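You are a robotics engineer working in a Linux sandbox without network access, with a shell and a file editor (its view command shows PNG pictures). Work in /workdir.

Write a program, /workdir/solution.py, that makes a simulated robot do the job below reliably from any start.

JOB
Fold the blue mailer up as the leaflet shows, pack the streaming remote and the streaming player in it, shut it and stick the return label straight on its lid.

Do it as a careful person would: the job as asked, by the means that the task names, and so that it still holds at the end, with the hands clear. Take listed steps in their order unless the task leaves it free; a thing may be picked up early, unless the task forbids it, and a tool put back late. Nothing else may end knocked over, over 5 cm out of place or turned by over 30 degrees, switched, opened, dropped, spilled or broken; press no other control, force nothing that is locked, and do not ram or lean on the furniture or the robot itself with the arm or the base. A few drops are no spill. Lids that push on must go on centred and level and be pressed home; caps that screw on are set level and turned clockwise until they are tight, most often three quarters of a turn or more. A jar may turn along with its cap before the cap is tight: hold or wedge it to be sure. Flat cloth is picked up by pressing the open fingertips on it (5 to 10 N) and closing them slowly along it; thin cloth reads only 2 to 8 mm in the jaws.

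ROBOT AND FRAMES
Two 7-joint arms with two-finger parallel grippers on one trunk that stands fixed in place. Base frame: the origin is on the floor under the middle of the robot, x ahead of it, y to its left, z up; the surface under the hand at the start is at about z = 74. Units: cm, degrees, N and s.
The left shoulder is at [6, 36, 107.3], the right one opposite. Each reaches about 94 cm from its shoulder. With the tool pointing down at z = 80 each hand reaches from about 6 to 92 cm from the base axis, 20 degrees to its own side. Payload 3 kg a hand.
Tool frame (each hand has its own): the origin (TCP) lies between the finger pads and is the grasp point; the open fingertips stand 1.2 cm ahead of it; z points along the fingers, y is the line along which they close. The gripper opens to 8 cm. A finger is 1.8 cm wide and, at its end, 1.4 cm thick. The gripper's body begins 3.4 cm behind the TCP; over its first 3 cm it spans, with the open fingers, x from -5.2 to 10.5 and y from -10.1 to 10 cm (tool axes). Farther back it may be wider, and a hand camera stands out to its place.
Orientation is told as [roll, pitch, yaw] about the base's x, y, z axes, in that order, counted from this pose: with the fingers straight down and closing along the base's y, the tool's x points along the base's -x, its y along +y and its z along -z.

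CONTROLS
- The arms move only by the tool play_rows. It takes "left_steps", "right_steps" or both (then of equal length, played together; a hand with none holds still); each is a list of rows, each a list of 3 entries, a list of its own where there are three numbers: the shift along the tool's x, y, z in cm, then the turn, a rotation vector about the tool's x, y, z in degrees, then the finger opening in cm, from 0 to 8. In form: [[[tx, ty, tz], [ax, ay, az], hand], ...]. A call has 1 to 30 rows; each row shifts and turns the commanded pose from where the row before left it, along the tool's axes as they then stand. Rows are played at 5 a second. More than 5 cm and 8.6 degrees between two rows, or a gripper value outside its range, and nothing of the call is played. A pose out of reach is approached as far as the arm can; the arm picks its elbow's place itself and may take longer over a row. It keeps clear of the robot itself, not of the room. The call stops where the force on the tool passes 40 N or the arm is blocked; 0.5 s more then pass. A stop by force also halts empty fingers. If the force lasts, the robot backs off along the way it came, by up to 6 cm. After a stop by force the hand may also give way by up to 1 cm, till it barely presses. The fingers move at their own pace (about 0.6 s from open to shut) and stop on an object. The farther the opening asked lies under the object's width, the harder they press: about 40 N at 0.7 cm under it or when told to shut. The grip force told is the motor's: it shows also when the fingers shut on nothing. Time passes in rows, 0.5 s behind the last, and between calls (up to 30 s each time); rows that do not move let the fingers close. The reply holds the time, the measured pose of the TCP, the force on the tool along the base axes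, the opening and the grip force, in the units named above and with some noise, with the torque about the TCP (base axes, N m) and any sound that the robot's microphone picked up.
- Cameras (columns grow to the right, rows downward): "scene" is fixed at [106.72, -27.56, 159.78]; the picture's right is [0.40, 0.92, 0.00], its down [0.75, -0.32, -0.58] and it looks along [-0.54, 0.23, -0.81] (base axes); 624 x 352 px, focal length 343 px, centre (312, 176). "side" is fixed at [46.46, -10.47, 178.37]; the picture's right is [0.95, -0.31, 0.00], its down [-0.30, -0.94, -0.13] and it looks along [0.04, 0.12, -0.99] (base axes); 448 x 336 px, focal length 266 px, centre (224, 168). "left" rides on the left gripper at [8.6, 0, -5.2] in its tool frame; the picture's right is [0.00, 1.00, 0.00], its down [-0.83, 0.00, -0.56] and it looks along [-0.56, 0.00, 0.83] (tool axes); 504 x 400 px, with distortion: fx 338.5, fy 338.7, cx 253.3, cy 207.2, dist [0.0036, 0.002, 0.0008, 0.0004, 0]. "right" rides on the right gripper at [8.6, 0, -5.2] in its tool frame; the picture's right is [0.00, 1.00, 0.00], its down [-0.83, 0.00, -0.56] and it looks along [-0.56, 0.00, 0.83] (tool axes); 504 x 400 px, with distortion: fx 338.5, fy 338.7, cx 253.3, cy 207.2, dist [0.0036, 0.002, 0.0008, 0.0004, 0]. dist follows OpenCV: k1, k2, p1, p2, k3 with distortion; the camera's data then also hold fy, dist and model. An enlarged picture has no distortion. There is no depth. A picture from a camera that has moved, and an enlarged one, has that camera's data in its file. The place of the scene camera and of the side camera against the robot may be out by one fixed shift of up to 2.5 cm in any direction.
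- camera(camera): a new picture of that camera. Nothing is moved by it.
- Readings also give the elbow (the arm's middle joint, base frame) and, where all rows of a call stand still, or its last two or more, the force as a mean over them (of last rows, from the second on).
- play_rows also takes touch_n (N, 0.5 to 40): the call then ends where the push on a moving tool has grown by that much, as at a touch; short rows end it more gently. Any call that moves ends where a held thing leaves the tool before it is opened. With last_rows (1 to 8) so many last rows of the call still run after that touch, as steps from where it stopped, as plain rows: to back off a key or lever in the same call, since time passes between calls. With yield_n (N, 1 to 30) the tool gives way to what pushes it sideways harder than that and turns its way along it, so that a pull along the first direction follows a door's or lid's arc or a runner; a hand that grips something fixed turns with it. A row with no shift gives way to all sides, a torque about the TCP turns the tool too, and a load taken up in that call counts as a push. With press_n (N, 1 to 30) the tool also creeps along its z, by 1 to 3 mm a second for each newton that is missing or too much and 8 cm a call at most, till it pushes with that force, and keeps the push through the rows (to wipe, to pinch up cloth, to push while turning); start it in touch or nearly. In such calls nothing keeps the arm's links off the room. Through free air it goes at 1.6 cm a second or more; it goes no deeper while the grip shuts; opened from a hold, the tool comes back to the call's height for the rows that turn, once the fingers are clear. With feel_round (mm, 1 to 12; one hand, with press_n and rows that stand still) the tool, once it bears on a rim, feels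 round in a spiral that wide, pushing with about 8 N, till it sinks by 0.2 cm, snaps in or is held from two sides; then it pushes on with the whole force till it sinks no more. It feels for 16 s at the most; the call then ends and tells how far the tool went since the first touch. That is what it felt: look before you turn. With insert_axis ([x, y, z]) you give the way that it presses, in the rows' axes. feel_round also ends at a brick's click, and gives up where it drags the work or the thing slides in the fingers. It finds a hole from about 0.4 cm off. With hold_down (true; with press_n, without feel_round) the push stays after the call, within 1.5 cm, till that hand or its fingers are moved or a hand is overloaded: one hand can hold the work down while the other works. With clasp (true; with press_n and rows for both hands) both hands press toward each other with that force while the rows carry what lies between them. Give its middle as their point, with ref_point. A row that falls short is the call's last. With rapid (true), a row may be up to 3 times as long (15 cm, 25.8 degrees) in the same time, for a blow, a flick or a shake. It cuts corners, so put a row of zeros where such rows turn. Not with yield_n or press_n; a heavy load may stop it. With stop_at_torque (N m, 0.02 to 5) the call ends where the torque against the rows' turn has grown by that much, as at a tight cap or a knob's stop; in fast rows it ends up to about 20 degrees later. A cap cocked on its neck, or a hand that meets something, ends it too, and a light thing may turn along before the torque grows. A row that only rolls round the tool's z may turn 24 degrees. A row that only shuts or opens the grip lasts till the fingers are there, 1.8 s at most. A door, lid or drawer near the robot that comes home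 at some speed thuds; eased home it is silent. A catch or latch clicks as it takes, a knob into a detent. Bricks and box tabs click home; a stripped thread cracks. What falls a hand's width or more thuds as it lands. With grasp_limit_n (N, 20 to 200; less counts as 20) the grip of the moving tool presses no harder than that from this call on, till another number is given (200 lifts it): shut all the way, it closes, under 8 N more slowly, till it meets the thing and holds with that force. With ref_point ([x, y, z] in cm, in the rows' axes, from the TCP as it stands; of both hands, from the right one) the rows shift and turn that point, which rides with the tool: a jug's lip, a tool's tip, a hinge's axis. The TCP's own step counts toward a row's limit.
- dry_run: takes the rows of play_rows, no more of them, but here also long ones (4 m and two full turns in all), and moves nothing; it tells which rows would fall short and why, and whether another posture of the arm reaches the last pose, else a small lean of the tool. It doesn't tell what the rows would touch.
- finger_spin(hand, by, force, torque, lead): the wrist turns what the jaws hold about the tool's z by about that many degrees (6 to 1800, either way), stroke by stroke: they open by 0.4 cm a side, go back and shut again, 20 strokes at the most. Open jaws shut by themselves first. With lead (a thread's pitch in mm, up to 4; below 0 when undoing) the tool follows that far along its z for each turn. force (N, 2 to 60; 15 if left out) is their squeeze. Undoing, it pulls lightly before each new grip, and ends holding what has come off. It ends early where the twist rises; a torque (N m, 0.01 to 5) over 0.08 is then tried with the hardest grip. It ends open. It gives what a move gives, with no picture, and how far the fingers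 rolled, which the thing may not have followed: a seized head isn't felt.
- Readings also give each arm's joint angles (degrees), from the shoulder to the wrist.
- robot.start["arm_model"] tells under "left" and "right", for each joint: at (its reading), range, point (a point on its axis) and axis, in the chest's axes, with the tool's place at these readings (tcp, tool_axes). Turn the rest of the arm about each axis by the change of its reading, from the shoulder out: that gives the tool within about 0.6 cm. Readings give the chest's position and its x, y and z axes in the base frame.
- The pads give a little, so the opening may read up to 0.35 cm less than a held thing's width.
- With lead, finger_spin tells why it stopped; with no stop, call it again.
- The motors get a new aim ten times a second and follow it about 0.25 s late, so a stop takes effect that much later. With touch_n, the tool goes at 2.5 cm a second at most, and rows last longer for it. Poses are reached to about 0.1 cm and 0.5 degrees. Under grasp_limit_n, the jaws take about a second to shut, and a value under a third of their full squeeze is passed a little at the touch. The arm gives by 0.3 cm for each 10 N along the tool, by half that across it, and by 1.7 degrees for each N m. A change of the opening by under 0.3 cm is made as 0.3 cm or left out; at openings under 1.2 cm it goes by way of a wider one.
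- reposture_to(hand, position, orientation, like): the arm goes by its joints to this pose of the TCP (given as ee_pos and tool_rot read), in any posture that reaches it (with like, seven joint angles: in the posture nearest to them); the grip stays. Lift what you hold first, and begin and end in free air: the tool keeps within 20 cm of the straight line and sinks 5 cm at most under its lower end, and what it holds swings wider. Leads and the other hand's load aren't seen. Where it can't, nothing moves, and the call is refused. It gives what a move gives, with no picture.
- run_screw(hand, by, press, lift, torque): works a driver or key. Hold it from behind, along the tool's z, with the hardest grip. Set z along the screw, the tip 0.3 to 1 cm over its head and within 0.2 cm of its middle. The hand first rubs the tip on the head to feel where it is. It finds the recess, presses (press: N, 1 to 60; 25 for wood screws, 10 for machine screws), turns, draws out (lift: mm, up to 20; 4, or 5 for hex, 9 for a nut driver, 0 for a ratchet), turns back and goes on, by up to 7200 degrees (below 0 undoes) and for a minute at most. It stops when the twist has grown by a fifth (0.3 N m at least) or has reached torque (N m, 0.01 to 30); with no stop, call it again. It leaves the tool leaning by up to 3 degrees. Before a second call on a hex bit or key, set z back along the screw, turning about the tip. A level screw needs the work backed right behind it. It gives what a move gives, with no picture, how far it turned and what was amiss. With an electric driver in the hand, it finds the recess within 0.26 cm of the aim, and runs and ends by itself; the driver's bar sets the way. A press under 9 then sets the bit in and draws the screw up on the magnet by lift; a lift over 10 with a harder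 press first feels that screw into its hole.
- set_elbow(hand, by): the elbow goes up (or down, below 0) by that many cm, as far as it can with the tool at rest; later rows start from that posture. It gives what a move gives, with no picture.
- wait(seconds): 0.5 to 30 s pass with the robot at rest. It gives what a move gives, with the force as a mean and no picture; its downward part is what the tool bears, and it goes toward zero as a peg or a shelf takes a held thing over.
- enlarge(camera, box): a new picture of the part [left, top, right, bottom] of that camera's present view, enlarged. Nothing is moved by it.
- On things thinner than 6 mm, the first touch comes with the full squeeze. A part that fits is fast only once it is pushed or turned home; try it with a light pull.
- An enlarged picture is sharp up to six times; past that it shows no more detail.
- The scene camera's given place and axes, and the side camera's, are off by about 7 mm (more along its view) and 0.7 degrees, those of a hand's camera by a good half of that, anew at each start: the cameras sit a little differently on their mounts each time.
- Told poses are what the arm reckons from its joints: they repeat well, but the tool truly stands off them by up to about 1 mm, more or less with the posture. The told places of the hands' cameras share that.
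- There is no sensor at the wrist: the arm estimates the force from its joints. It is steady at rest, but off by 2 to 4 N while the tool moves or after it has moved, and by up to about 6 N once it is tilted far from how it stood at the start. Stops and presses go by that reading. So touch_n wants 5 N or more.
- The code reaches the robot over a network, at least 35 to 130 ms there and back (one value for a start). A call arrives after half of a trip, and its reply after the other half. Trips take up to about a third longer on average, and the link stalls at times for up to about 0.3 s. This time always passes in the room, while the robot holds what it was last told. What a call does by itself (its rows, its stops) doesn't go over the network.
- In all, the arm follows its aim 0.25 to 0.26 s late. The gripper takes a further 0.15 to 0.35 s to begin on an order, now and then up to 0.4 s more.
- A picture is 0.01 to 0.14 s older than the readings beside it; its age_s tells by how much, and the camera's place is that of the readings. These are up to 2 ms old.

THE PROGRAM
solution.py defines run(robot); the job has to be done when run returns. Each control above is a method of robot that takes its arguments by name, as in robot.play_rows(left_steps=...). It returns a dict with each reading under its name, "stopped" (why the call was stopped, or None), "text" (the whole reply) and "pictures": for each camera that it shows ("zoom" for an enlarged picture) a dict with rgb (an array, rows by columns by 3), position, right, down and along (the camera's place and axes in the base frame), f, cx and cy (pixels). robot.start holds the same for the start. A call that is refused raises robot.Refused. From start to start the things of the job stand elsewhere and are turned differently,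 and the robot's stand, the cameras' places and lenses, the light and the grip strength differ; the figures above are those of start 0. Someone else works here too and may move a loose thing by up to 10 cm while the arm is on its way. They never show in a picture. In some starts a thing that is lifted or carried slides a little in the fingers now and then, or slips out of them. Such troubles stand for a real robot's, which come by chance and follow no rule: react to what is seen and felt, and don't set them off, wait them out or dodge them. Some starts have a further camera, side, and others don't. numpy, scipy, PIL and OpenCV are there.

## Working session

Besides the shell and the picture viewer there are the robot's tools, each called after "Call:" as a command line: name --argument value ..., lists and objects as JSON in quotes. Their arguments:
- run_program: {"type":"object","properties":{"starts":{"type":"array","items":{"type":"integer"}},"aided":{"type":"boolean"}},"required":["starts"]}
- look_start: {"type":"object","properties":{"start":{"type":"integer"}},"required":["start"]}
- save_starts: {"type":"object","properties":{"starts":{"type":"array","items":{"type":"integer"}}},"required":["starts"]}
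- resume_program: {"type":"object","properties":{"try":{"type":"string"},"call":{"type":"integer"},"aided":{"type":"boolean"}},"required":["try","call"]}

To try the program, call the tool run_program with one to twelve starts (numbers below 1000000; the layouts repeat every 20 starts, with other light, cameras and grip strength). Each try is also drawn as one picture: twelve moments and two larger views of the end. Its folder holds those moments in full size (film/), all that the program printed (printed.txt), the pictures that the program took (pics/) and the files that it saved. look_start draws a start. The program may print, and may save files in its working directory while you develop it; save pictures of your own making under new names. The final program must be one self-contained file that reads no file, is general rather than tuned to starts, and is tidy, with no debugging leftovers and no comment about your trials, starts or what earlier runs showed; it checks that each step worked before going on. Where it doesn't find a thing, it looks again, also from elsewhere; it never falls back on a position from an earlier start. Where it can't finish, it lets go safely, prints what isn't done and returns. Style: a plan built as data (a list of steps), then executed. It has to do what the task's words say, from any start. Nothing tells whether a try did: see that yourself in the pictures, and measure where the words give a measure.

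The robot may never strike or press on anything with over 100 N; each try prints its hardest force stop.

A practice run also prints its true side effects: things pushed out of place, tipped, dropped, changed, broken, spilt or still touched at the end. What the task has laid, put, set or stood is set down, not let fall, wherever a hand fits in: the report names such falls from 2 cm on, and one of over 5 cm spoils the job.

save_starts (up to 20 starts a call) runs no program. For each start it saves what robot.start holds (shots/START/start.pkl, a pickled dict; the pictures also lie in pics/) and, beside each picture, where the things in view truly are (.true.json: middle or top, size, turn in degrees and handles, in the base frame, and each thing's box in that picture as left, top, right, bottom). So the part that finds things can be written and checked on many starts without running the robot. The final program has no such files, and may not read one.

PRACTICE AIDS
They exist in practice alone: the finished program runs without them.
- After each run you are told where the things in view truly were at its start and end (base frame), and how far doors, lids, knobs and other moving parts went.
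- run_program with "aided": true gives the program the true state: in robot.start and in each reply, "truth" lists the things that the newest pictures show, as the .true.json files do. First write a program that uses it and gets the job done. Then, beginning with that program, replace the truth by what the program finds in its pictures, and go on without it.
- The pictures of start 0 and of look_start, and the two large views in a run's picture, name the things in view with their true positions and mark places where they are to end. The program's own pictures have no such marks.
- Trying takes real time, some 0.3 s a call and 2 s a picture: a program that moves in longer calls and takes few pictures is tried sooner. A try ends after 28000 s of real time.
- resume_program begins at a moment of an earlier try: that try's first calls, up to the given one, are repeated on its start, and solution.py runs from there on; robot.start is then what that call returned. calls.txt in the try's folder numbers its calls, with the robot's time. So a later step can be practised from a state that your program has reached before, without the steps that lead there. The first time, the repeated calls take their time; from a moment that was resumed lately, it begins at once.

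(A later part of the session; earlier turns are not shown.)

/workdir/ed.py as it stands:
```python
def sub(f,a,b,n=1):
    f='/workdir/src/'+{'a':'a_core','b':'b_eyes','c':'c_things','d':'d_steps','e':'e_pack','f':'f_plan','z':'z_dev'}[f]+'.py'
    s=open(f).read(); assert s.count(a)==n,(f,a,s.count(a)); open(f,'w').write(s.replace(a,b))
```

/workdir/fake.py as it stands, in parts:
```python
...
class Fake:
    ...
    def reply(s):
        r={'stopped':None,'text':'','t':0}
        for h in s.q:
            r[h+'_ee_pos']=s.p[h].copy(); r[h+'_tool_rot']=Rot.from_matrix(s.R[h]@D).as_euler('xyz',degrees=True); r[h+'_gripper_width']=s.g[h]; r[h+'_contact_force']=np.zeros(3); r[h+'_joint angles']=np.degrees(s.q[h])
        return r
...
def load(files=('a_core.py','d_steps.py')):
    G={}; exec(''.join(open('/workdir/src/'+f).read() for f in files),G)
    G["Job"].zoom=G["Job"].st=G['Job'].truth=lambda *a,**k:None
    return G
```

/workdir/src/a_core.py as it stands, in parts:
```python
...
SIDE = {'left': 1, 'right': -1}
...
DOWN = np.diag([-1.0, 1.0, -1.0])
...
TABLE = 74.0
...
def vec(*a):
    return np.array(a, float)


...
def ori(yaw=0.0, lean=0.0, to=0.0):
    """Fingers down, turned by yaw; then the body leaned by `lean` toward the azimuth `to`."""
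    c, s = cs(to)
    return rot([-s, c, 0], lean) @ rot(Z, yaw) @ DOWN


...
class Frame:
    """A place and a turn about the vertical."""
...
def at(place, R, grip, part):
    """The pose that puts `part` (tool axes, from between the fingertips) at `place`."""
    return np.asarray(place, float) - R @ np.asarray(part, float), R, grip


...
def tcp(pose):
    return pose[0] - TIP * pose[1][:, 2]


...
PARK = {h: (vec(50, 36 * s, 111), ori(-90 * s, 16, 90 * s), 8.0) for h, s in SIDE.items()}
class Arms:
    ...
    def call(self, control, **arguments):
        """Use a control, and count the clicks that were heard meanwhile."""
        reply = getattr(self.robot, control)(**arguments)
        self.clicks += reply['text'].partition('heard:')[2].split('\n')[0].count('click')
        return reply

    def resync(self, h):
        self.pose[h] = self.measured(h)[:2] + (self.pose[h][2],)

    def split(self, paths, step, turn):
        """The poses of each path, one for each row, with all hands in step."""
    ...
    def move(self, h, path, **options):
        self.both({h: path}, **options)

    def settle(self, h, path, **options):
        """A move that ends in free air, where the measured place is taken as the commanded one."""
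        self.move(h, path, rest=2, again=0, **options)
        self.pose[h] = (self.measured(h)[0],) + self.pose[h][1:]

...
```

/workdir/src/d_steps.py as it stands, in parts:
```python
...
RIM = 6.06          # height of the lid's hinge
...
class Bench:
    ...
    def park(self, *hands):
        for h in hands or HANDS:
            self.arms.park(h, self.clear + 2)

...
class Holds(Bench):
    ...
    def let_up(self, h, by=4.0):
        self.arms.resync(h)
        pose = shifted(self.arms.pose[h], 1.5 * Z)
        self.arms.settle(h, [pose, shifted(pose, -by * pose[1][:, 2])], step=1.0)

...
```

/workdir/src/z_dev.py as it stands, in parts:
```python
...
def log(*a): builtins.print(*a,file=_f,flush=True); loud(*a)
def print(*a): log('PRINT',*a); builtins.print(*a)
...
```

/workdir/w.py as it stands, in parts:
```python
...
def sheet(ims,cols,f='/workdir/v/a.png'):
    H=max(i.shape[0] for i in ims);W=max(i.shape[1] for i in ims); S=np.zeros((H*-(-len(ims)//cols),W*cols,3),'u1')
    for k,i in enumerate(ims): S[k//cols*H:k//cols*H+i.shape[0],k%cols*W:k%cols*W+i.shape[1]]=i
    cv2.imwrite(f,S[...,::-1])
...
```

```bash
cd /workdir && grep -l "found no way" runs/*/log.txt 2>/dev/null | tail; grep -h "no way" runs/08[5-9]*/log.txt runs/09*/log.txt | cut -c1-160 | sort | uniq -c; ls shots/0 shots/0/pics; python3 - <<'E'
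import json,glob
for k in range(20):
    A={}
    for f in glob.glob(f'/workdir/shots/{k}/pics/*.true.json'):
        d=json.load(open(f)); 
        for t in (d['things'] if isinstance(d,dict) else d): A[t['name']]=t
    print(k,*[f"{n[:14]}:{[round(v,1) for v in (t.get('centre') or t.get('top'))]} {t.get('yaw')}" for n,t in A.items() if not n.startswith(('blue','stream')) and (t.get('centre') or t.get('top'))])
E
```

```text
runs/090_start21/log.txt
runs/090_start22/log.txt
      2 PRINT lay the label on the lid: it found no way there; nothing moved
shots/0:
pics
start.pkl

shots/0/pics:
000_left.json
000_left.png
000_left.true.json
000_right.json
000_right.png
000_right.true.json
000_scene.json
000_scene.png
000_scene.true.json
000_side.json
000_side.png
000_side.true.json
0 return label:[64.3, -33.9, 81.5] -85.0
1 return label:[51.5, -31.8, 81.5] -64.0 label feeder:[55.1, -30.0, 77.7] -64.0 teal t-shirt:[72.9, 53.3, 78.1] None mailer leaflet:[85.4, -2.2, 87.3] -86.0
2 return label:[50.6, -45.5, 81.5] -94.0 label feeder:[54.6, -45.8, 77.7] -94.0
3 return label:[56.8, -30.2, 81.5] -67.0 label feeder:[60.5, -28.6, 77.7] -67.0
4 return label:[61.4, -36.8, 81.5] -116.0 label feeder:[65.1, -38.6, 77.7] -116.0
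5 return label:[60.6, -35.7, 81.5] -55.0 label feeder:[63.9, -33.4, 77.7] -55.0
6 return label:[65.6, -50.1, 81.5] -75.0 label feeder:[69.5, -49.1, 77.7] -75.0
7 return label:[64.5, -38.7, 81.5] -74.0 label feeder:[68.3, -37.6, 77.7] -74.0
8 return label:[63.4, -43.9, 81.5] -93.0 label feeder:[67.4, -44.1, 77.7] -93.0
9 return label:[52.6, -38.7, 81.5] -112.0 label feeder:[56.4, -40.3, 77.7] -112.0
10 return label:[46.1, -36.0, 81.5] -105.0 label feeder:[50.0, -37.1, 77.7] -105.0
11 return label:[51.8, -43.6, 81.5] -59.0 label feeder:[55.3, -41.5, 77.7] -59.0
12 return label:[59.4, -44.0, 81.5] -78.0 label feeder:[63.4, -43.1, 77.7] -78.0
13 return label:[51.1, -34.2, 81.5] -105.0 label feeder:[55.1, -35.2, 77.7] -105.0
14 return label:[61.5, -31.0, 81.5] -74.0 label feeder:[65.4, -29.9, 77.7] -74.0
15 return label:[57.3, -29.0, 81.5] -105.0 label feeder:[61.2, -30.1, 77.7] -105.0
16 return label:[44.9, -43.5, 81.5] -88.0 label feeder:[49.0, -43.4, 77.7] -88.0
17 return label:[42.5, -34.2, 81.5] -107.0 label feeder:[46.4, -35.4, 77.7] -107.0
18 return label:[62.1, -34.3, 81.5] -100.0 label feeder:[66.1, -35.1, 77.7] -100.0
19 return label:[65.1, -36.7, 81.5] -115.0 label feeder:[68.7, -38.4, 77.7] -115.0
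```

```bash
cd /workdir && cat src/b_eyes.py; cat lg lo w.py | head -80
```

```text
# ---------------------------------------------------------------- seeing

LENS, LENS_AXIS = vec(8.6, 0, -6.4), vec(-0.56, 0, 0.83)       # a hand's camera, from between its fingertips
HAND_BALLS = [(0, y, -7.5, 4.3) for y in (-7.5, -4, 0, 4, 7.5)] + [(8.8, 0, -7.5, 3), (5, 0, -9.5, 2.2), (0, 0, -13, 7.5), (0, 0, -20, 7.5)]


def arm_balls(reply, h, fingers_only):
    """Balls (x, y, z, radius) that cover an arm."""
    tip, R, opening = reading(reply, h)
    balls = [(0, s * (opening / 2 + y), z, r) for s in (1, -1) for y, z, r in ((0.7, -0.8, 1.5), (1, -2.2, 1.7), (1.2, -3.8, 2))]
    balls = [(*(tip + R @ b[:3]), b[3]) for b in balls + ([] if fingers_only else HAND_BALLS)]
    if not fingers_only:
        elbow, wrist = np.array(reply[h + '_elbow']), tip - 22 * R[:, 2]
        joints = (wrist, elbow, vec(6, 36 * SIDE[h], 107), vec(6, 36 * SIDE[h], TABLE))
        balls += [(*p, 11.5) for a, b in zip(joints, joints[1:]) for p in np.linspace(a, b, 8)]
    return np.array(balls)


class View:
    """A picture, its camera, and which part of it no arm can be hiding."""

    def __init__(self, name, picture, reply, mount):
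        self.name, self.mount = name, mount
        self.place = np.array(picture['position'])
        self.axes = np.array([picture[k] for k in ('right', 'down', 'along')])
        self.f, self.centre = vec(picture['f'], picture.get('fy', picture['f'])), vec(picture['cx'], picture['cy']) - 0.5
        K = np.array([[self.f[0], 0, self.centre[0]], [0, self.f[1], self.centre[1]], [0, 0, 1]])
        rgb = cv2.undistort(np.ascontiguousarray(picture['rgb']), K, np.array(picture.get('dist', [0] * 5), float))
        rgb = cv2.GaussianBlur(rgb.astype(np.float32), (0, 0), 0.8)
        r, g, b = np.moveaxis(rgb, -1, 0)
        warm = np.clip(r - b, 0, None) * (r > g) * (g > b) * (b > 0.45 * r)
        self.rgb = rgb / np.median(rgb[warm >= 0.7 * np.percentile(warm, 95)], axis=0)       # the table's wood becomes (1, 1, 1)
        self.free = np.zeros(rgb.shape[:2], np.uint8)
        self.free[3:-3, 3:-3] = 1
        for h in HANDS:
            balls = arm_balls(reply, h, h == name)
            for (x, y), depth, r in zip(self.project(balls[:, :3]), self.local(balls[:, :3])[:, 2], balls[:, 3]):
                if depth > r:
                    slant = np.hypot(1, np.linalg.norm((vec(x, y) - self.centre) / self.f))
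                    cv2.circle(self.free, (int(x), int(y)), int(self.f[0] * r * min(slant, 1.5) / depth), 0, -1)

    def camera(self):
        """The camera's place and axes, corrected for how it sits on its mount."""
        error = self.mount[self.name]
        return self.place + error[:3] @ self.axes, cv2.Rodrigues(np.radians(error[3:]))[0] @ self.axes

    def local(self, points):
        place, axes = self.camera()
        return (points - place) @ axes.T

    def project(self, points):
        p = self.local(points)
        return self.centre + self.f * p[..., :2] / np.maximum(p[..., 2:], 1.0)

    def sample(self, image, pixels):
        pixels = pixels.astype(np.float32)
        return cv2.remap(image, pixels[..., 0], pixels[..., 1], cv2.INTER_LINEAR)

    def scale(self, point):
        """Pixels to a centimetre at that point."""
        return self.f[0] / np.linalg.norm(point - self.place)


def cover(shape, outlines):
    """A mask of the polygons, which are given in pixels."""
    mask = np.zeros(shape, np.uint8)
    for outline in outlines:
        cv2.fillPoly(mask, [np.rint(outline * 16).astype(np.int32)], 1, shift=4)
    return mask


def is_warm(rgb):
    """The colours of table and floor, which can only lie behind a thing. Shade is warmer than the light."""
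    return rgb[..., 2] < np.interp(rgb[..., 0], (0.45, 0.8), (0.9, 1.2)) * rgb[..., 0]


class Fit:
    """Matches a shape to pictures. The shape turns a state and an eye's place into polygons."""

    def __init__(self, shape, views, mask, signal):
        self.shape, self.views = shape, views
        self.signals = [signal(v.rgb) for v in views]
        self.masks = [mask(v.rgb) for v in views]
        self.bare = [is_warm(v.rgb) & ~m for v, m in zip(views, self.masks)]

    @staticmethod
    def outlines(view, faces):
        return np.split(view.project(np.vstack(faces)), np.cumsum([len(f) for f in faces])[:-1])

    def shading(self, view, state, size, zoom):
        """A small picture of how light the faces should be: light from above leaves the upright ones dark."""
        faces, picture = self.shape(state, view.place), np.zeros(size, np.float32)
        a, b, c = np.array([face[:3] for face in faces]).transpose(1, 0, 2)
        normal, middle = np.cross(b - a, c - b), np.array([face.sum(0) / len(face) for face in faces])
        upward = normal[:, 2] / np.linalg.norm(normal, axis=1) * np.sign(np.sum(normal * (view.place - a), axis=1))
        tones, outlines = np.interp(upward, (0, 0.25, 1), (0.36, 0.6, 1)), self.outlines(view, faces)
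        for k in np.argsort(2 * middle[:, 2] - np.linalg.norm(middle - view.place, axis=1)):
            cv2.fillPoly(picture, [np.rint(outlines[k] * (16 * zoom)).astype(np.int32)], tones[k], shift=4)
        return picture

    def scorer(self, state):
        """A function of the state: the area (cm², summed over the views) that the shape covers rightly, less what it covers wrongly."""
        middle, layers = vec(state['x'], state['y'], TABLE), []
        for view, mask, bare in zip(self.views, self.masks, self.bare):
            zoom = min(1.0, 3.5 / view.scale(middle))
            area, tone = view.free / (zoom * view.scale(middle)) ** 2, view.rgb[..., 2]
            full = np.dstack([np.select([mask, bare], [1, -1], -0.3) * area, mask * area, tone / np.percentile(np.append(tone[mask], 1), 85)])
            small = cv2.warpAffine(full.astype(np.float32), np.diag([zoom, zoom, 1])[:2], tuple(int(n * zoom) for n in mask.shape[::-1]))
            layers.append((view, zoom, *cv2.split(small)))

        def score(s):
            total = 0.0
            for view, zoom, vote, weight, tone in layers:
                shading = self.shading(view, s, vote.shape, zoom)
                on = np.flatnonzero(shading)
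                total += vote.take(on).sum() - weight.take(on) @ np.clip(2.5 * np.abs(shading.take(on) - tone.take(on)) - 0.3, 0, 0.8)
            return total

        return score

    def misfit(self, state):
        """The largest area (cm²) in any view where the picture and the shape disagree, in and close around the shape."""
        areas = []
        for view, mask, bare in zip(self.views, self.masks, self.bare):
            scale, shape = view.scale(vec(state['x'], state['y'], TABLE)), cover(mask.shape, self.outlines(view, self.shape(state, view.place)))
            near = cv2.distanceTransform(1 - shape, cv2.DIST_L2, 3) < 3 * scale
            patch = cv2.connectedComponents(mask.astype(np.uint8))[1]
            joined = mask & np.isin(patch, patch[shape > 0])
            wrong = (np.where(shape, bare, joined) & near & (view.free > 0)).astype(np.uint8)
            areas.append(cv2.morphologyEx(wrong, cv2.MORPH_OPEN, np.ones((int(0.9 * scale),) * 2, np.uint8)).sum() / scale ** 2)
        return max(areas)

    def search(self, state, spread, rounds=(1.0, 1.0, 0.5, 0.25, 0.12)):
        """Rough fit: try each value in turn over its spread, in ever finer steps."""
        score, guess = self.scorer(state), state

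        def worth(s):
            return score(s) - sum(((s[k] - guess[k]) / spread[k]) ** 2 for k in spread)

        best = worth(state)
        for fine in rounds:
            for key, width in spread.items():
                for trial in [{**state, key: state[key] + d * width * fine / 4} for d in (-4, -3, -2, -1, 1, 2, 3, 4)]:
                    value = worth(trial)
                    if value > best:
                        best, state = value, trial
        return state

    def edges(self, k, state, reach):
        """Points along the silhouette (as weights on the corners), their normals, and where the picture has its edge."""
        view = self.views[k]
        outlines = self.outlines(view, self.shape(state, view.place))
        scale, first, rows = view.scale(vec(state['x'], state['y'], TABLE)), 0, []
        for outline in outlines:
            side = np.roll(outline, -1, 0) - outline
            outward = np.sign(np.sum(outline[:, 0] * side[:, 1] - outline[:, 1] * side[:, 0]))
            for i, length in enumerate(np.linalg.norm(side, axis=1)):
                n = int(min(length / (0.5 * scale), 60))
                rows += [(first + i, first + (i + 1) % len(side), (j + 0.5) / n, *(outward * vec(side[i, 1], -side[i, 0]) / length)) for j in range(n)]
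            first += len(side)
        rows, corners = np.array(rows).reshape(-1, 5), np.vstack(outlines)
        a, b, f, normal = rows[:, 0].astype(int), rows[:, 1].astype(int), rows[:, 2:3], rows[:, 3:]
        points = corners[a] * (1 - f) + corners[b] * f
        offsets = np.arange(-int(reach * scale) - 3, int(reach * scale) + 4)
        lines = points[:, None] + normal[:, None] * offsets[:, None]
        covered = view.sample(cover(view.free.shape, outlines), lines)
        keep = ~covered[:, offsets >= 2].any(1) & view.sample(view.free, lines).all(1)
        profile = view.sample(self.signals[k], lines)
        drop = profile[:, :-2] - profile[:, 2:]
        peak = np.argmax(drop[:, 1:-1] * (1 - 0.4 * np.abs(offsets[2:-2]) / offsets[-1]), axis=1) + 1
        left, mid, right = (drop[np.arange(len(peak)), peak + d] for d in (-1, 0, 1))
        keep &= (mid > 0.06) & (mid >= left) & (mid >= right)
        found = offsets[peak + 1] + 0.5 * (left - right) / np.minimum(left - 2 * mid + right, -1e-5)
        return [x[keep] for x in (a, b, f, normal / scale, points + normal * found[:, None])]

    def refine(self, state, spread, mounts=(), reaches=(0.8, 0.8, 0.5, 0.5, 0.3, 0.3)):
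        """Fine fit on the edges; the mounts of the named cameras are fitted along. Also returns how many edge points agree."""
        keys, mount = list(spread), self.views[0].mount
        sigma = np.concatenate([[spread[k] for k in keys]] + [[0.5] * 3 + [0.6] * 3] * len(mounts))
        prior = np.concatenate([[state[k] for k in keys], np.zeros(6 * len(mounts))])
        x = np.concatenate([prior[:len(keys)]] + [mount[c] for c in mounts])

        def unpack(x):
            mount.update(zip(mounts, x[len(keys):].reshape(-1, 6)))
            return {**state, **dict(zip(keys, x))}

        def misses(x):
            s, out = unpack(x), []
            for view, (a, b, f, normal, target) in zip(self.views, edges):
                corners = view.project(np.vstack(self.shape(s, view.place)))
                out.append(np.sum((corners[a] * (1 - f) + corners[b] * f - target) * normal, axis=1))
            return np.concatenate(out)

        for reach in reaches:
            edges = [self.edges(k, unpack(x), reach) for k in range(len(self.views))]
            miss = misses(x)
            J = np.array([misses(x + step) - miss for step in np.eye(len(x)) * 0.01]).T * 100
            move = np.zeros(len(x))
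            for _ in range(5):
                weight = 1 / (1 + ((miss + J @ move) / (reach / 3)) ** 2) ** 2 / 0.2 ** 2
                move = -np.linalg.solve(J.T * weight @ J + np.diag(sigma ** -2.0), J.T @ (weight * miss) + (x - prior) / sigma ** 2)
            x = x + move
        return unpack(x), int(np.sum(np.abs(misses(x)) < 0.15))
#!/bin/bash
# lg [firststep] [width]
n=$(ls -d /workdir/runs/* | tail -1 | xargs basename | cut -d_ -f1)
for d in /workdir/runs/${n}_*; do echo $d; awk -v k="${1:-0}" '/^== /{on=($2>=k)} on||/^PRINT|STOP|^END/' $d/log.txt | grep -v 'Not done' | cut -c1-${2:-200}; done
#!/bin/bash
# lo RUN_start STEP [width]
awk -v k="$2" '/^== /{on=($2==k)} on' /workdir/runs/$1*/loud.txt | cut -c1-${3:-220}
"offline: views of a run"
import pickle,sys,time,glob,numpy as np,cv2
G={}; exec(''.join(open(f).read() for f in sorted(glob.glob('/workdir/src/[a-f]_*.py'))),G)
_z=open('/workdir/src/z_dev.py').read(); exec(_z[_z.index("SH={"):_z.index("class Count")],G); globals().update(G)
np.set_printoptions(precision=2,suppress=True,linewidth=170)
class Run:
    def __init__(s,r):
        s.d,=glob.glob(f'/workdir/runs/{r}*'); s.shots=pickle.load(open(s.d+'/shots.pkl','rb')); s.snap=pickle.load(open(s.d+'/snap.pkl','rb'))
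        s.mount=s.snap[max(s.snap)]['job']['mount']; s.ns=[a[0] for a in s.shots]
        s.files=sorted(glob.glob(s.d+'/pics/*.png'),key=lambda f:int(f.split('/')[-1].split('_')[0]))[-len(s.ns):]
    def view(s,n):
        n,c,p,reply,tr=s.shots[s.ns.index(n)]; f=[s.files[s.ns.index(n)]]; assert c in f[0]
        v=View(c,{**p,'rgb':cv2.imread(f[0])[...,::-1]},reply,s.mount); v.truth=tr; v.n=n; v.reply=reply; return v
    def before(s,n,k=2): return [s.view(m) for m in s.ns if m<=n][-k:] if k>9 else [s.view(m) for m in [m for m in s.ns if m<=n][-k:]]
def draw(v,faces=(),col=(255,255,0),k=1,mask=None,crop=None):
    im=np.clip(v.rgb*(205,175,130)*(.6+.4*v.free[...,None]),0,255).astype('u1')
    if mask is not None: im[mask]=(255,0,0)
    im=cv2.resize(im,None,fx=k,fy=k,interpolation=cv2.INTER_CUBIC)
    for f in faces: cv2.polylines(im,[np.rint(((v.project(f)+.5)*k-.5)*16).astype('i4')],True,col,1,cv2.LINE_AA,4)
    if crop:
        c=(v.project(np.vstack(faces)).mean(0)*k).astype(int); im=im[max(0,c[1]-crop[1]):c[1]+crop[1],max(0,c[0]-crop[0]):c[0]+crop[0]]
    return im
def sheet(ims,cols,f='/workdir/v/a.png'):
    H=max(i.shape[0] for i in ims);W=max(i.shape[1] for i in ims); S=np.zeros((H*-(-len(ims)//cols),W*cols,3),'u1')
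    for k,i in enumerate(ims): S[k//cols*H:k//cols*H+i.shape[0],k%cols*W:k%cols*W+i.shape[1]]=i
    cv2.imwrite(f,S[...,::-1])
def wrong(v,s): return (cover(v.free.shape,Fit.outlines(v,mailer_faces(s,v.place)))!=is_blue(v.rgb))&(v.free>0)

def relook(R,n,state,shape,changed,k=2):
    "the program's look on saved pictures"
    J=Bench.__new__(Bench); vs={v.name:v for v in R.before(n,k)}; J.state,J.shape=state,shape; J.view=lambda h:vs[h]
    J.arms=type('A',(),{'parked':lambda s,h:h in vs})(); t=time.time()
    try: J.look(changed); m=Fit(mailer_faces,list(vs.values()),*BLUE).misfit(J.state)
    except Trouble: m=-1
    return J.state,m,time.time()-t
```

```bash
cd /workdir && python3 - <<'E'
from ed import sub
sub('a','''PARK = {h: (vec(50, 36 * s, 111), ori(-90 * s, 16, 90 * s), 8.0) for h, s in SIDE.items()}
''','''PARK = {h: (vec(50, 36 * s, 111), ori(-90 * s, 16, 90 * s), 8.0) for h, s in SIDE.items()}
PARK_JOINTS = (0, -20, -6, 133, 15, 69, -101)
''')
sub('a','''    def swing(self, h, goal, like):
        """Go by the joints, into the posture nearest to `like`."""
        angles = Rotation.from_matrix(goal[1] @ DOWN).as_euler('xyz', degrees=True)
        self.reply = self.call('reposture_to', hand=h, position=tcp(goal).tolist(), orientation=angles.tolist(), like=list(like))
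        self.resync(h)
        self.settle(h, goal)
''','''    def reposture(self, h, goal, like):
        angles = Rotation.from_matrix(goal[1] @ DOWN).as_euler('xyz', degrees=True)
        self.reply = self.call('reposture_to', hand=h, position=tcp(goal).tolist(), orientation=angles.tolist(), like=list(like))
        self.resync(h)

    def swing(self, h, goal, like):
        """Go by the joints into the posture nearest to `like`, if need be by way of the parking place."""
        try:
            self.reposture(h, goal, like)
        except self.robot.Refused:
            self.reposture(h, PARK[h], PARK_JOINTS)
            self.reposture(h, goal, like)
        self.settle(h, goal)
''')
sub('a','self.swing(h, PARK[h], (0, -20, -6, 133, 15, 69, -101))','self.swing(h, PARK[h], PARK_JOINTS)')
E
cat > e.py <<'E'
LABELS=[(64.3,-33.9,-85),(51.5,-31.8,-64),(50.6,-45.5,-94),(56.8,-30.2,-67),(61.4,-36.8,-116),(60.6,-35.7,-55),(65.6,-50.1,-75),(64.5,-38.7,-74),(63.4,-43.9,-93),(52.6,-38.7,-112),(46.1,-36,-105),(51.8,-43.6,-59),(59.4,-44,-78),(51.1,-34.2,-105),(61.5,-31,-74),(57.3,-29,-105),(44.9,-43.5,-88),(42.5,-34.2,-107),(62.1,-34.3,-100),(65.1,-36.7,-115)]
def EXP(job):
    arms,h=job.arms,'right'; job.park()
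    J=lambda: np.round(arms.reply['right_joint angles']).astype(int).tolist()
    rp=arms.reposture; N=[]
    def cnt(*a):
        try: rp(*a); N.append('ok')
        except job.robot.Refused as e: N.append('REF'); raise
    arms.reposture=cnt
    for k,(x,y,yaw) in enumerate(LABELS):
        label=Frame((x,y,81.5+4),yaw+90)
        s = 1 if label.yaw > np.degrees(np.arctan2(label.o[1] + 36, label.o[0] - 24)) else -1
        def pose(x, z, opening): return label.pose(*at((x, 0, z), ori(-90 * s, 45, 180), opening, (0, -s * opening / 2, 0)))
        box=Frame((52.5 if k in(10,17) else 55,max(1,y+8+32),TABLE+3),0)
        def pose2(u, z, opening=0.0): return box.pose(*at((u, -2, RIM + z), ori(-90 * s, 45, 180), opening, (0, -s * opening / 2, 0)))
        N.clear()
        try:
            arms.swing(h, pose(-5.5, 6, 0), (0, 15, 0, 145, 140 * s, 30, -55 * s)); arms.move(h,pose(-1.5,7,0)); a=J(); N.append('|')
            arms.swing(h, pose2(-0.7, 11), (20, 10, 10, 140, -110, 35, 60 if s < 0 else -120)); b=J(); N.append('|')
            arms.move(h,[pose2(-2.6,1.6),pose2(-6.5,1.6)]); c=J()
            job.let_up(h,7); job.park(h)
            log('L',k,s,*N,a,b,c)
        except (Trouble,job.robot.Refused) as e:
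            log('L',k,s,*N,'FAIL',e,J()); job.park(h)
E
./mk exp=e.py
```

```text
(no output)
```

Call:
run_program --starts '[0]' --aided true

```text
start 0: the program ran to its end; ended at 436 s after 199 calls; force stops 1, the hardest at 40 N; side effects: none; picture: runs/091_start0/film.png
truly, at the start (base frame, cm): blue mailer middle [52.8, 6.0, 74.1], turned -70.0 degrees; streaming remote middle [54.1, 37.2, 74.8], turned 170.0 degrees; blue mailer inside top [53.1, 6.1, 74.3], turned -70.0 degrees; streaming player middle [64.4, 33.2, 74.8], turned 165.0 degrees; return label middle [64.3, -33.9, 81.5], turned -85.0 degrees; blue mailer left inner wall middle [46.2, 23.6, 74.1], turned to 0.0 degrees (shut 90.0, open 0.0); blue mailer left wall top middle [47.3, 20.6, 74.1], turned to 0.0 degrees (shut 90.0, open 0.0); blue mailer right front ear middle [49.0, -7.5, 74.1], turned to -0.0 degrees (shut 90.0, open 0.0); blue mailer right inner wall middle [59.3, -11.6, 74.1], turned to 0.0 degrees (shut 90.0, open 0.0); blue mailer right wall top middle [58.2, -8.6, 74.1], turned to 0.0 degrees (shut 90.0, open 0.0); blue mailer left back ear middle [56.5, 19.5, 74.1], turned to 0.0 degrees (shut 90.0, open 0.0); blue mailer right outer wall middle [57.0, -5.5, 74.1], turned to -0.0 degrees (shut 90.0, open 0.0); blue mailer left outer wall middle [48.5, 17.5, 74.1], turned to -0.0 degrees (shut 90.0, open 0.0); blue mailer left lid wing middle [64.7, 21.5, 74.1], turned to 0.0 degrees (shut 90.0, open 0.0); blue mailer front wall middle [45.0, 3.1, 74.1], turned to 0.0 degrees (shut 90.0, open 0.0); blue mailer left front ear middle [41.1, 13.8, 74.1], turned to -0.0 degrees (shut 90.0, open 0.0)
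truly, at the end (base frame, cm): blue mailer middle [52.8, 6.0, 74.1], turned -70.0 degrees; streaming remote middle [54.1, 37.2, 74.8], turned 170.0 degrees; blue mailer inside top [53.1, 6.1, 74.3], turned -70.0 degrees; streaming player middle [64.4, 33.2, 74.8], turned 165.0 degrees; return label middle [64.3, -33.9, 81.5], turned -85.0 degrees; bottom letter boxes door middle [74.7, -60.6, 107.0], turned to 0.0 degrees (shut 0.0, open 105.0); label feeder middle [68.3, -33.5, 77.7], turned -85.0 degrees; blue mailer left inner wall middle [46.2, 23.6, 74.1], turned to 0.0 degrees (shut 90.0, open 0.0); blue mailer left wall top middle [47.3, 20.6, 74.1], turned to 0.0 degrees (shut 90.0, open 0.0); blue mailer left back ear middle [56.5, 19.5, 74.1], turned to 0.0 degrees (shut 90.0, open 0.0); blue mailer left outer wall middle [48.5, 17.5, 74.1], turned to -0.0 degrees (shut 90.0, open 0.0); blue mailer left lid wing middle [64.7, 21.5, 74.1], turned to 0.0 degrees (shut 90.0, open 0.0)
truly, parts that move: blue mailer left inner wall turns from 90 (shut) to 0 (open) degrees: 0 at the start, 0 to 0 on the way, 0 at the end; blue mailer left wall top turns from 90 (shut) to 0 (open) degrees: 0 at the start, 0 to 0 on the way, 0 at the end; blue mailer right front ear turns from 90 (shut) to 0 (open) degrees: -0 at the start, -0 to -0 on the way, -0 at the end; blue mailer right inner wall turns from 90 (shut) to 0 (open) degrees: 0 at the start, 0 to 0 on the way, 0 at the end; blue mailer right wall top turns from 90 (shut) to 0 (open) degrees: 0 at the start, 0 to 0 on the way, 0 at the end; blue mailer left back ear turns from 90 (shut) to 0 (open) degrees: 0 at the start, 0 to 0 on the way, 0 at the end; blue mailer right outer wall turns from 90 (shut) to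 0 (open) degrees: -0 at the start, -0 to -0 on the way, -0 at the end; blue mailer left outer wall turns from 90 (shut) to 0 (open) degrees: -0 at the start, -0 to -0 on the way, -0 at the end
```

```bash
cd /workdir && grep -v '^   \[' runs/091_start0/log.txt | cut -c1-220
```

```text
L 0 1 ok | ok | ok [19, 13, -13, 125, 154, 3, -61] [21, 16, 22, 124, -86, 34, -156] [27, 24, 22, 128, -100, 39, -137]
L 1 1 ok | ok | ok [9, -8, -1, 154, 124, 16, -49] [22, 19, 23, 121, -85, 36, -157] [28, 26, 22, 125, -98, 40, -139]
L 2 1 ok | ok | ok [-14, -7, 5, 150, 154, 9, -67] [20, 11, 18, 130, -90, 28, -154] [28, 19, 15, 134, -106, 34, -132]
L 3 1 ok | ok | ok [9, 0, 1, 143, 128, 12, -48] [24, 20, 24, 118, -84, 37, -158] [29, 27, 22, 123, -96, 41, -139]
L 4 -1 ok | ok | ok [-3, 6, 1, 138, -109, 18, 38] [24, 13, 17, 127, -88, 30, 26] [28, 21, 17, 131, -103, 35, 46]
L 5 1 ok | ok | ok [5, 4, -7, 140, 96, 26, -35] [22, 14, 19, 126, -87, 32, -155] [27, 22, 19, 130, -102, 37, -135]
L 6 1 ok | ok | ok [8, 14, -22, 129, 101, 24, -30] [27, 11, 10, 130, -90, 27, -153] [28, 19, 15, 134, -106, 34, -132]
L 7 1 ok | ok | ok [-10, 11, 11, 131, 116, 11, -40] [27, 11, 12, 130, -89, 27, -154] [28, 19, 16, 134, -105, 34, -132]
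L 8 1 ok | ok | ok [15, 12, -18, 127, 145, 4, -53] [28, 11, 10, 130, -89, 27, -153] [28, 19, 15, 134, -106, 33, -131]
L 9 -1 ok | ok | ok [-5, -6, -1, 152, -127, 15, 49] [30, 11, 8, 129, -89, 27, 26] [34, 18, 9, 134, -105, 32, 49]
L 10 -1 ok | ok | ok [-4, -17, 1, 162, -138, 12, 57] [26, 11, 17, 130, -86, 31, 27] [31, 19, 18, 133, -101, 37, 47]
  STOP@115 reposture:182 stopped (right hand): the force on the tool passed its limit at 40 N (the readings are from after the stop); t
  STOP@116 EXP:1541 stopped in row 2 (right hand): the arm was blocked (hand on something outside); the commanded pose is now the 
  >>@116 EXP:1541 the right wrist leant on something, up to 38 N
  >>@116 EXP:1541 hardest press of base, trunk or arm so far: 35 N
L 11 1 ok FAIL stopped in row 2 (right hand): the arm was blocked (hand on something outside); the commanded pose is now the measured one [-41, -11, 21, 156, 89, 38, -41]
  >>@117 park:200 hardest press of base, trunk or arm so far: 35 N
  >>@119 park:201 hardest press of base, trunk or arm so far: 35 N
  >>@121 EXP:1541 hardest press of base, trunk or arm so far: 35 N
  >>@122 EXP:1541 hardest press of base, trunk or arm so far: 35 N
  >>@124 EXP:1542 hardest press of base, trunk or arm so far: 35 N
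  >>@125 EXP:1543 hardest press of base, trunk or arm so far: 35 N
  >>@126 let_up:763 hardest press of base, trunk or arm so far: 35 N
  >>@127 park:200 hardest press of base, trunk or arm so far: 35 N
  >>@129 park:201 hardest press of base, trunk or arm so far: 35 N
L 12 1 ok | ok | ok [-1, 4, -6, 140, 118, 15, -42] [27, 11, 11, 130, -90, 27, -153] [28, 19, 15, 134, -106, 34, -132]
  >>@131 EXP:1541 hardest press of base, trunk or arm so far: 35 N
  >>@132 EXP:1541 hardest press of base, trunk or arm so far: 35 N
  >>@134 EXP:1542 hardest press of base, trunk or arm so far: 35 N
  >>@135 EXP:1543 hardest press of base, trunk or arm so far: 35 N
  >>@136 let_up:763 hardest press of base, trunk or arm so far: 35 N
  >>@137 park:200 hardest press of base, trunk or arm so far: 35 N
  >>@139 park:201 hardest press of base, trunk or arm so far: 35 N
L 13 -1 ok | ok | ok [-1, -9, 0, 154, -131, 14, 53] [21, 16, 22, 124, -87, 33, 24] [24, 24, 24, 128, -102, 39, 44]
  >>@141 EXP:1541 hardest press of base, trunk or arm so far: 35 N
  >>@142 EXP:1541 hardest press of base, trunk or arm so far: 35 N
  >>@144 EXP:1542 hardest press of base, trunk or arm so far: 35 N
  >>@145 EXP:1543 hardest press of base, trunk or arm so far: 35 N
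  >>@146 let_up:763 hardest press of base, trunk or arm so far: 35 N
  >>@147 park:200 hardest press of base, trunk or arm so far: 35 N
  >>@149 park:201 hardest press of base, trunk or arm so far: 35 N
L 14 1 ok | ok | ok [18, 8, -9, 134, 136, 8, -50] [24, 19, 22, 120, -84, 36, -157] [28, 27, 23, 124, -98, 41, -139]
  >>@151 EXP:1541 hardest press of base, trunk or arm so far: 35 N
  >>@152 EXP:1541 hardest press of base, trunk or arm so far: 35 N
  >>@154 EXP:1542 hardest press of base, trunk or arm so far: 35 N
  >>@155 EXP:1543 hardest press of base, trunk or arm so far: 35 N
  >>@156 let_up:763 hardest press of base, trunk or arm so far: 35 N
  >>@157 park:200 hardest press of base, trunk or arm so far: 35 N
  >>@159 park:201 hardest press of base, trunk or arm so far: 35 N
L 15 -1 ok | ok | ok [2, 1, 4, 144, -117, 16, 43] [21, 22, 28, 117, -84, 39, 22] [27, 29, 26, 121, -96, 43, 40]
  >>@161 EXP:1541 hardest press of base, trunk or arm so far: 35 N
  >>@162 EXP:1541 hardest press of base, trunk or arm so far: 35 N
  >>@164 EXP:1542 hardest press of base, trunk or arm so far: 35 N
  >>@165 EXP:1543 hardest press of base, trunk or arm so far: 35 N
  >>@166 let_up:763 hardest press of base, trunk or arm so far: 35 N
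  >>@167 park:200 hardest press of base, trunk or arm so far: 35 N
  >>@169 park:201 hardest press of base, trunk or arm so far: 35 N
L 16 1 ok | ok | ok [-7, -17, 0, 162, 143, 11, -60] [25, 11, 12, 130, -89, 28, -154] [30, 18, 14, 134, -105, 34, -132]
  >>@171 EXP:1541 hardest press of base, trunk or arm so far: 35 N
  >>@172 EXP:1541 hardest press of base, trunk or arm so far: 35 N
  >>@174 EXP:1542 hardest press of base, trunk or arm so far: 35 N
  >>@175 EXP:1543 hardest press of base, trunk or arm so far: 35 N
  >>@176 let_up:763 hardest press of base, trunk or arm so far: 35 N
  >>@177 park:200 hardest press of base, trunk or arm so far: 35 N
  >>@179 park:201 hardest press of base, trunk or arm so far: 35 N
L 17 -1 ok | ok | ok [-22, -25, 26, 166, -137, 7, 68] [27, 13, 18, 127, -85, 33, 26] [32, 21, 18, 131, -99, 38, 45]
  >>@181 EXP:1541 hardest press of base, trunk or arm so far: 35 N
  >>@182 EXP:1541 hardest press of base, trunk or arm so far: 35 N
  >>@184 EXP:1542 hardest press of base, trunk or arm so far: 35 N
  >>@185 EXP:1543 hardest press of base, trunk or arm so far: 35 N
  >>@186 let_up:763 hardest press of base, trunk or arm so far: 35 N
  >>@187 park:200 hardest press of base, trunk or arm so far: 35 N
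  >>@189 park:201 hardest press of base, trunk or arm so far: 35 N
L 18 -1 ok | ok | ok [-20, 8, 18, 134, -132, 9, 46] [16, 17, 28, 124, -87, 35, 24] [22, 24, 26, 128, -101, 40, 43]
  >>@191 EXP:1541 hardest press of base, trunk or arm so far: 35 N
  >>@192 EXP:1541 hardest press of base, trunk or arm so far: 35 N
  >>@194 EXP:1542 hardest press of base, trunk or arm so far: 35 N
  >>@195 EXP:1543 hardest press of base, trunk or arm so far: 35 N
  >>@196 let_up:763 hardest press of base, trunk or arm so far: 35 N
  >>@197 park:200 hardest press of base, trunk or arm so far: 35 N
  >>@199 park:201 hardest press of base, trunk or arm so far: 35 N
L 19 -1 ok | ok | ok [-8, 11, 6, 132, -107, 18, 34] [25, 13, 16, 127, -88, 30, 25] [29, 21, 16, 131, -103, 35, 46]
END @199 real317
```

```bash
cd /workdir && python3 - <<'E'
from w import *
ims=[]
for k in (0,11):
    for c in ('scene','side'):
        f=f'shots/{k}/pics/000_{c}.png'
        im=cv2.imread(f)
        if im is not None: ims.append(im[...,::-1])
sheet(ims,2)
import pickle
C=pickle.load(open('runs/091_start0/calls.pkl','rb'))
for n in (113,114,115,116): print(n,C[n][0],C[n][1] if C[n][0]!='play_rows' else '',[l for l in C[n][2]['text'].split('\n') if not l.startswith(('left','chest'))])
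E
```

```text
113 reposture_to {'hand': 'right', 'position': [50.0, -36.3307648269804, 112.15351403512598], 'orientation': [0.0, -15.999999999999996, 90.0], 'like': [0, -20, -6, 133, 15, 69, -101]} ['t: 252.8', 'right_ee_pos: [50.02, -36.36, 112.18]', 'right_tool_rot: [-0.2, -16.1, 90.1]', 'right_contact_force: [2.0, 0.5, -1.8]', 'right_ft_torque: [-0.01, -0.08, 0.15]', 'right_gripper_width: 0.0', 'right_grasp_force: 30.4', 'right_joint angles: [1.5, -20.1, -7.4, 132.8, 14.5, 69.1, -100.9]', 'right_elbow: [2.89, -37.09, 139.79]']
114 play_rows  ['t: 253.9', 'right_ee_pos: [49.99, -36.27, 112.12]', 'right_tool_rot: [0.1, -15.6, 90.0]', 'right_contact_force: [0.1, -0.2, -1.2]', 'right_mean force: [0.22, -0.82, -1.64]', 'right_ft_torque: [0.0, -0.28, 0.09]', 'right_gripper_width: 7.94', 'right_grasp_force: 0.0', 'right_joint angles: [1.5, -20.0, -7.1, 132.7, 14.1, 69.3, -100.4]', 'right_elbow: [2.89, -37.09, 139.79]', "right joints allow a turn about the tool's z of: [230.0, -170.0]"]
115 reposture_to {'hand': 'right', 'position': [46.35824927301298, -46.8697337104111, 92.34852813742386], 'orientation': [45.0, -1.2722218725854067e-14, -58.99999999999999], 'like': [0, 15, 0, 145, 140, 30, -55]} ['t: 256.5', 'right_ee_pos: [47.23, -46.23, 93.24]', 'right_tool_rot: [45.7, -2.4, -54.4]', 'right_contact_force: [-0.3, -0.1, 0.6]', 'right_ft_torque: [0.11, -0.21, 0.19]', 'right_gripper_width: 7.94', 'right_grasp_force: 0.1', 'right_joint angles: [-41.6, -10.2, 20.9, 157.0, 89.8, 38.6, -44.8]', 'right_elbow: [9.4, -35.12, 139.8]', 'the right wrist leant on something, up to 16 N', 'stops so far: 1, the hardest at 40 N', 'stopped (right hand): the force on the tool passed its limit at 40 N (the readings are from after the stop); the commanded pose is now the measured one']
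116 play_rows  ['t: 258.2', 'right_ee_pos: [48.03, -46.11, 94.1]', 'right_tool_rot: [45.4, -1.4, -56.1]', 'right_contact_force: [-0.4, -1.2, -1.5]', 'right_ft_torque: [0.19, -0.31, 0.21]', 'right_gripper_width: 0.0', 'right_grasp_force: 31.0', 'right_joint angles: [-40.8, -10.7, 21.3, 156.1, 89.3, 37.6, -40.8]', 'right_elbow: [9.2, -34.79, 139.79]', "right joints allow a turn about the tool's z of: [160.0, -160.0]", 'the right wrist leant on something, up to 38 N', 'hardest press of base, trunk or arm so far: 35 N', 'stops so far: 2, the hardest at 40 N', 'stopped in row 2 (right hand): the arm was blocked (hand on something outside); the commanded pose is now the measured one']
```

View /workdir/v/a.png

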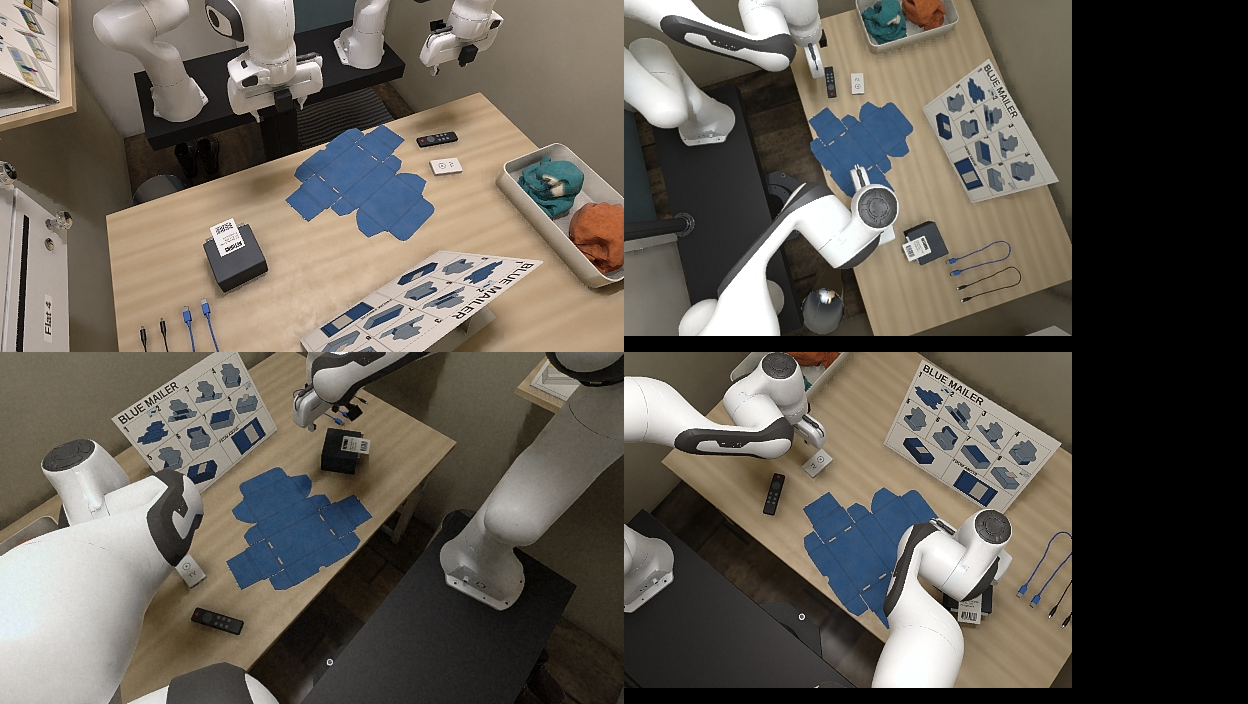

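```bash
cd /workdir && python3 - <<'E'
import json,glob
for k in range(20):
    A={}
    for f in glob.glob(f'/workdir/shots/{k}/pics/*.true.json'):
        d=json.load(open(f)); 
        for t in (d['things'] if isinstance(d,dict) else d): A[t['name']]=t
    print(k,[(n,{a:b for a,b in t.items() if a in('centre','top','middle','size','pivot','handle','yaw')}) for n,t in A.items() if not n.startswith(('blue','stream','return','label','teal','mailer'))])
E
grep -h "  edge " runs/0[6-9]*/log.txt /dev/null | cut -c1-30 | sort | uniq -c | head -0; for d in runs/0[6-9]*; do e=$(grep -h "  edge " $d/log.txt | cut -c1-24); [ -n "$e" ] && echo "$(( ${d##*start} % 20 )) $e"; done | sort -n | awk '!s[$1]++'
```

```text
0 []
1 []
2 []
3 []
4 []
5 []
6 []
7 []
8 []
9 []
10 []
11 []
12 []
13 []
14 []
15 []
16 []
17 []
18 []
19 []
0   edge 40.49 end 66.0 [-
1   edge 30.50 end 65.9 [-
2   edge 35.46 end 51.0 [-
3   edge 40.55 [-0.1  0.2 
6   edge 45.51 end 51.0 [-
10   edge 25.49 end 65.9 [-
12   edge 35.48 [ 0.1  0.  
14   edge 40.46 end 65.9 [-
17   edge 25.45 end 61.0 [-
```

```bash
cd /workdir && python3 - <<'E'
from w import *
import json
def ray(k,c,px):
    d=json.load(open(f'shots/{k}/pics/000_{c}.json')); 
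    v=np.array(d['along'])+(px[0]-d['cx'])/d['f']*np.array(d['right'])+(px[1]-d['cy'])/d['f']*np.array(d['down'])
    return np.array(d['position']),v
def onz(k,c,px,z=74):
    o,v=ray(k,c,px); return o+v*(z-o[2])/v[2]
print('L0 table corners',onz(0,'scene',(106,214)),onz(0,'scene',(481,93)))
print('L11 corners',onz(11,'scene',(457,90)),onz(11,'side',(38,106)))
for z in (100,105,110,115,120,125): print(z,onz(0,'scene',(76,107),z),onz(11,'scene',(517,55),z))
ims=[]
for k in range(20):
    im=cv2.imread(f'shots/{k}/pics/000_scene.png')[...,::-1]; im=cv2.resize(im,(390,220),interpolation=cv2.INTER_AREA).copy(); cv2.putText(im,str(k),(5,20),0,.7,(255,0,0),2); ims.append(im)
sheet(ims,4)
E
```

```text
L0 table corners [ 39.17 -62.34  74.  ] [40.23 69.66 74.  ]
L11 corners [ 29.68 -74.42  74.  ] [31.15 56.64 74.  ]
100 [ 24.37 -56.4  100.  ] [ 18.7  -66.98 100.  ]
105 [ 31.25 -53.99 105.  ] [ 18.05 -59.78 105.  ]
110 [ 38.14 -51.58 110.  ] [ 17.4  -52.59 110.  ]
115 [ 45.03 -49.17 115.  ] [ 16.76 -45.4  115.  ]
120 [ 51.92 -46.75 120.  ] [ 16.11 -38.21 120.  ]
125 [ 58.81 -44.34 125.  ] [ 15.46 -31.02 125.  ]
```

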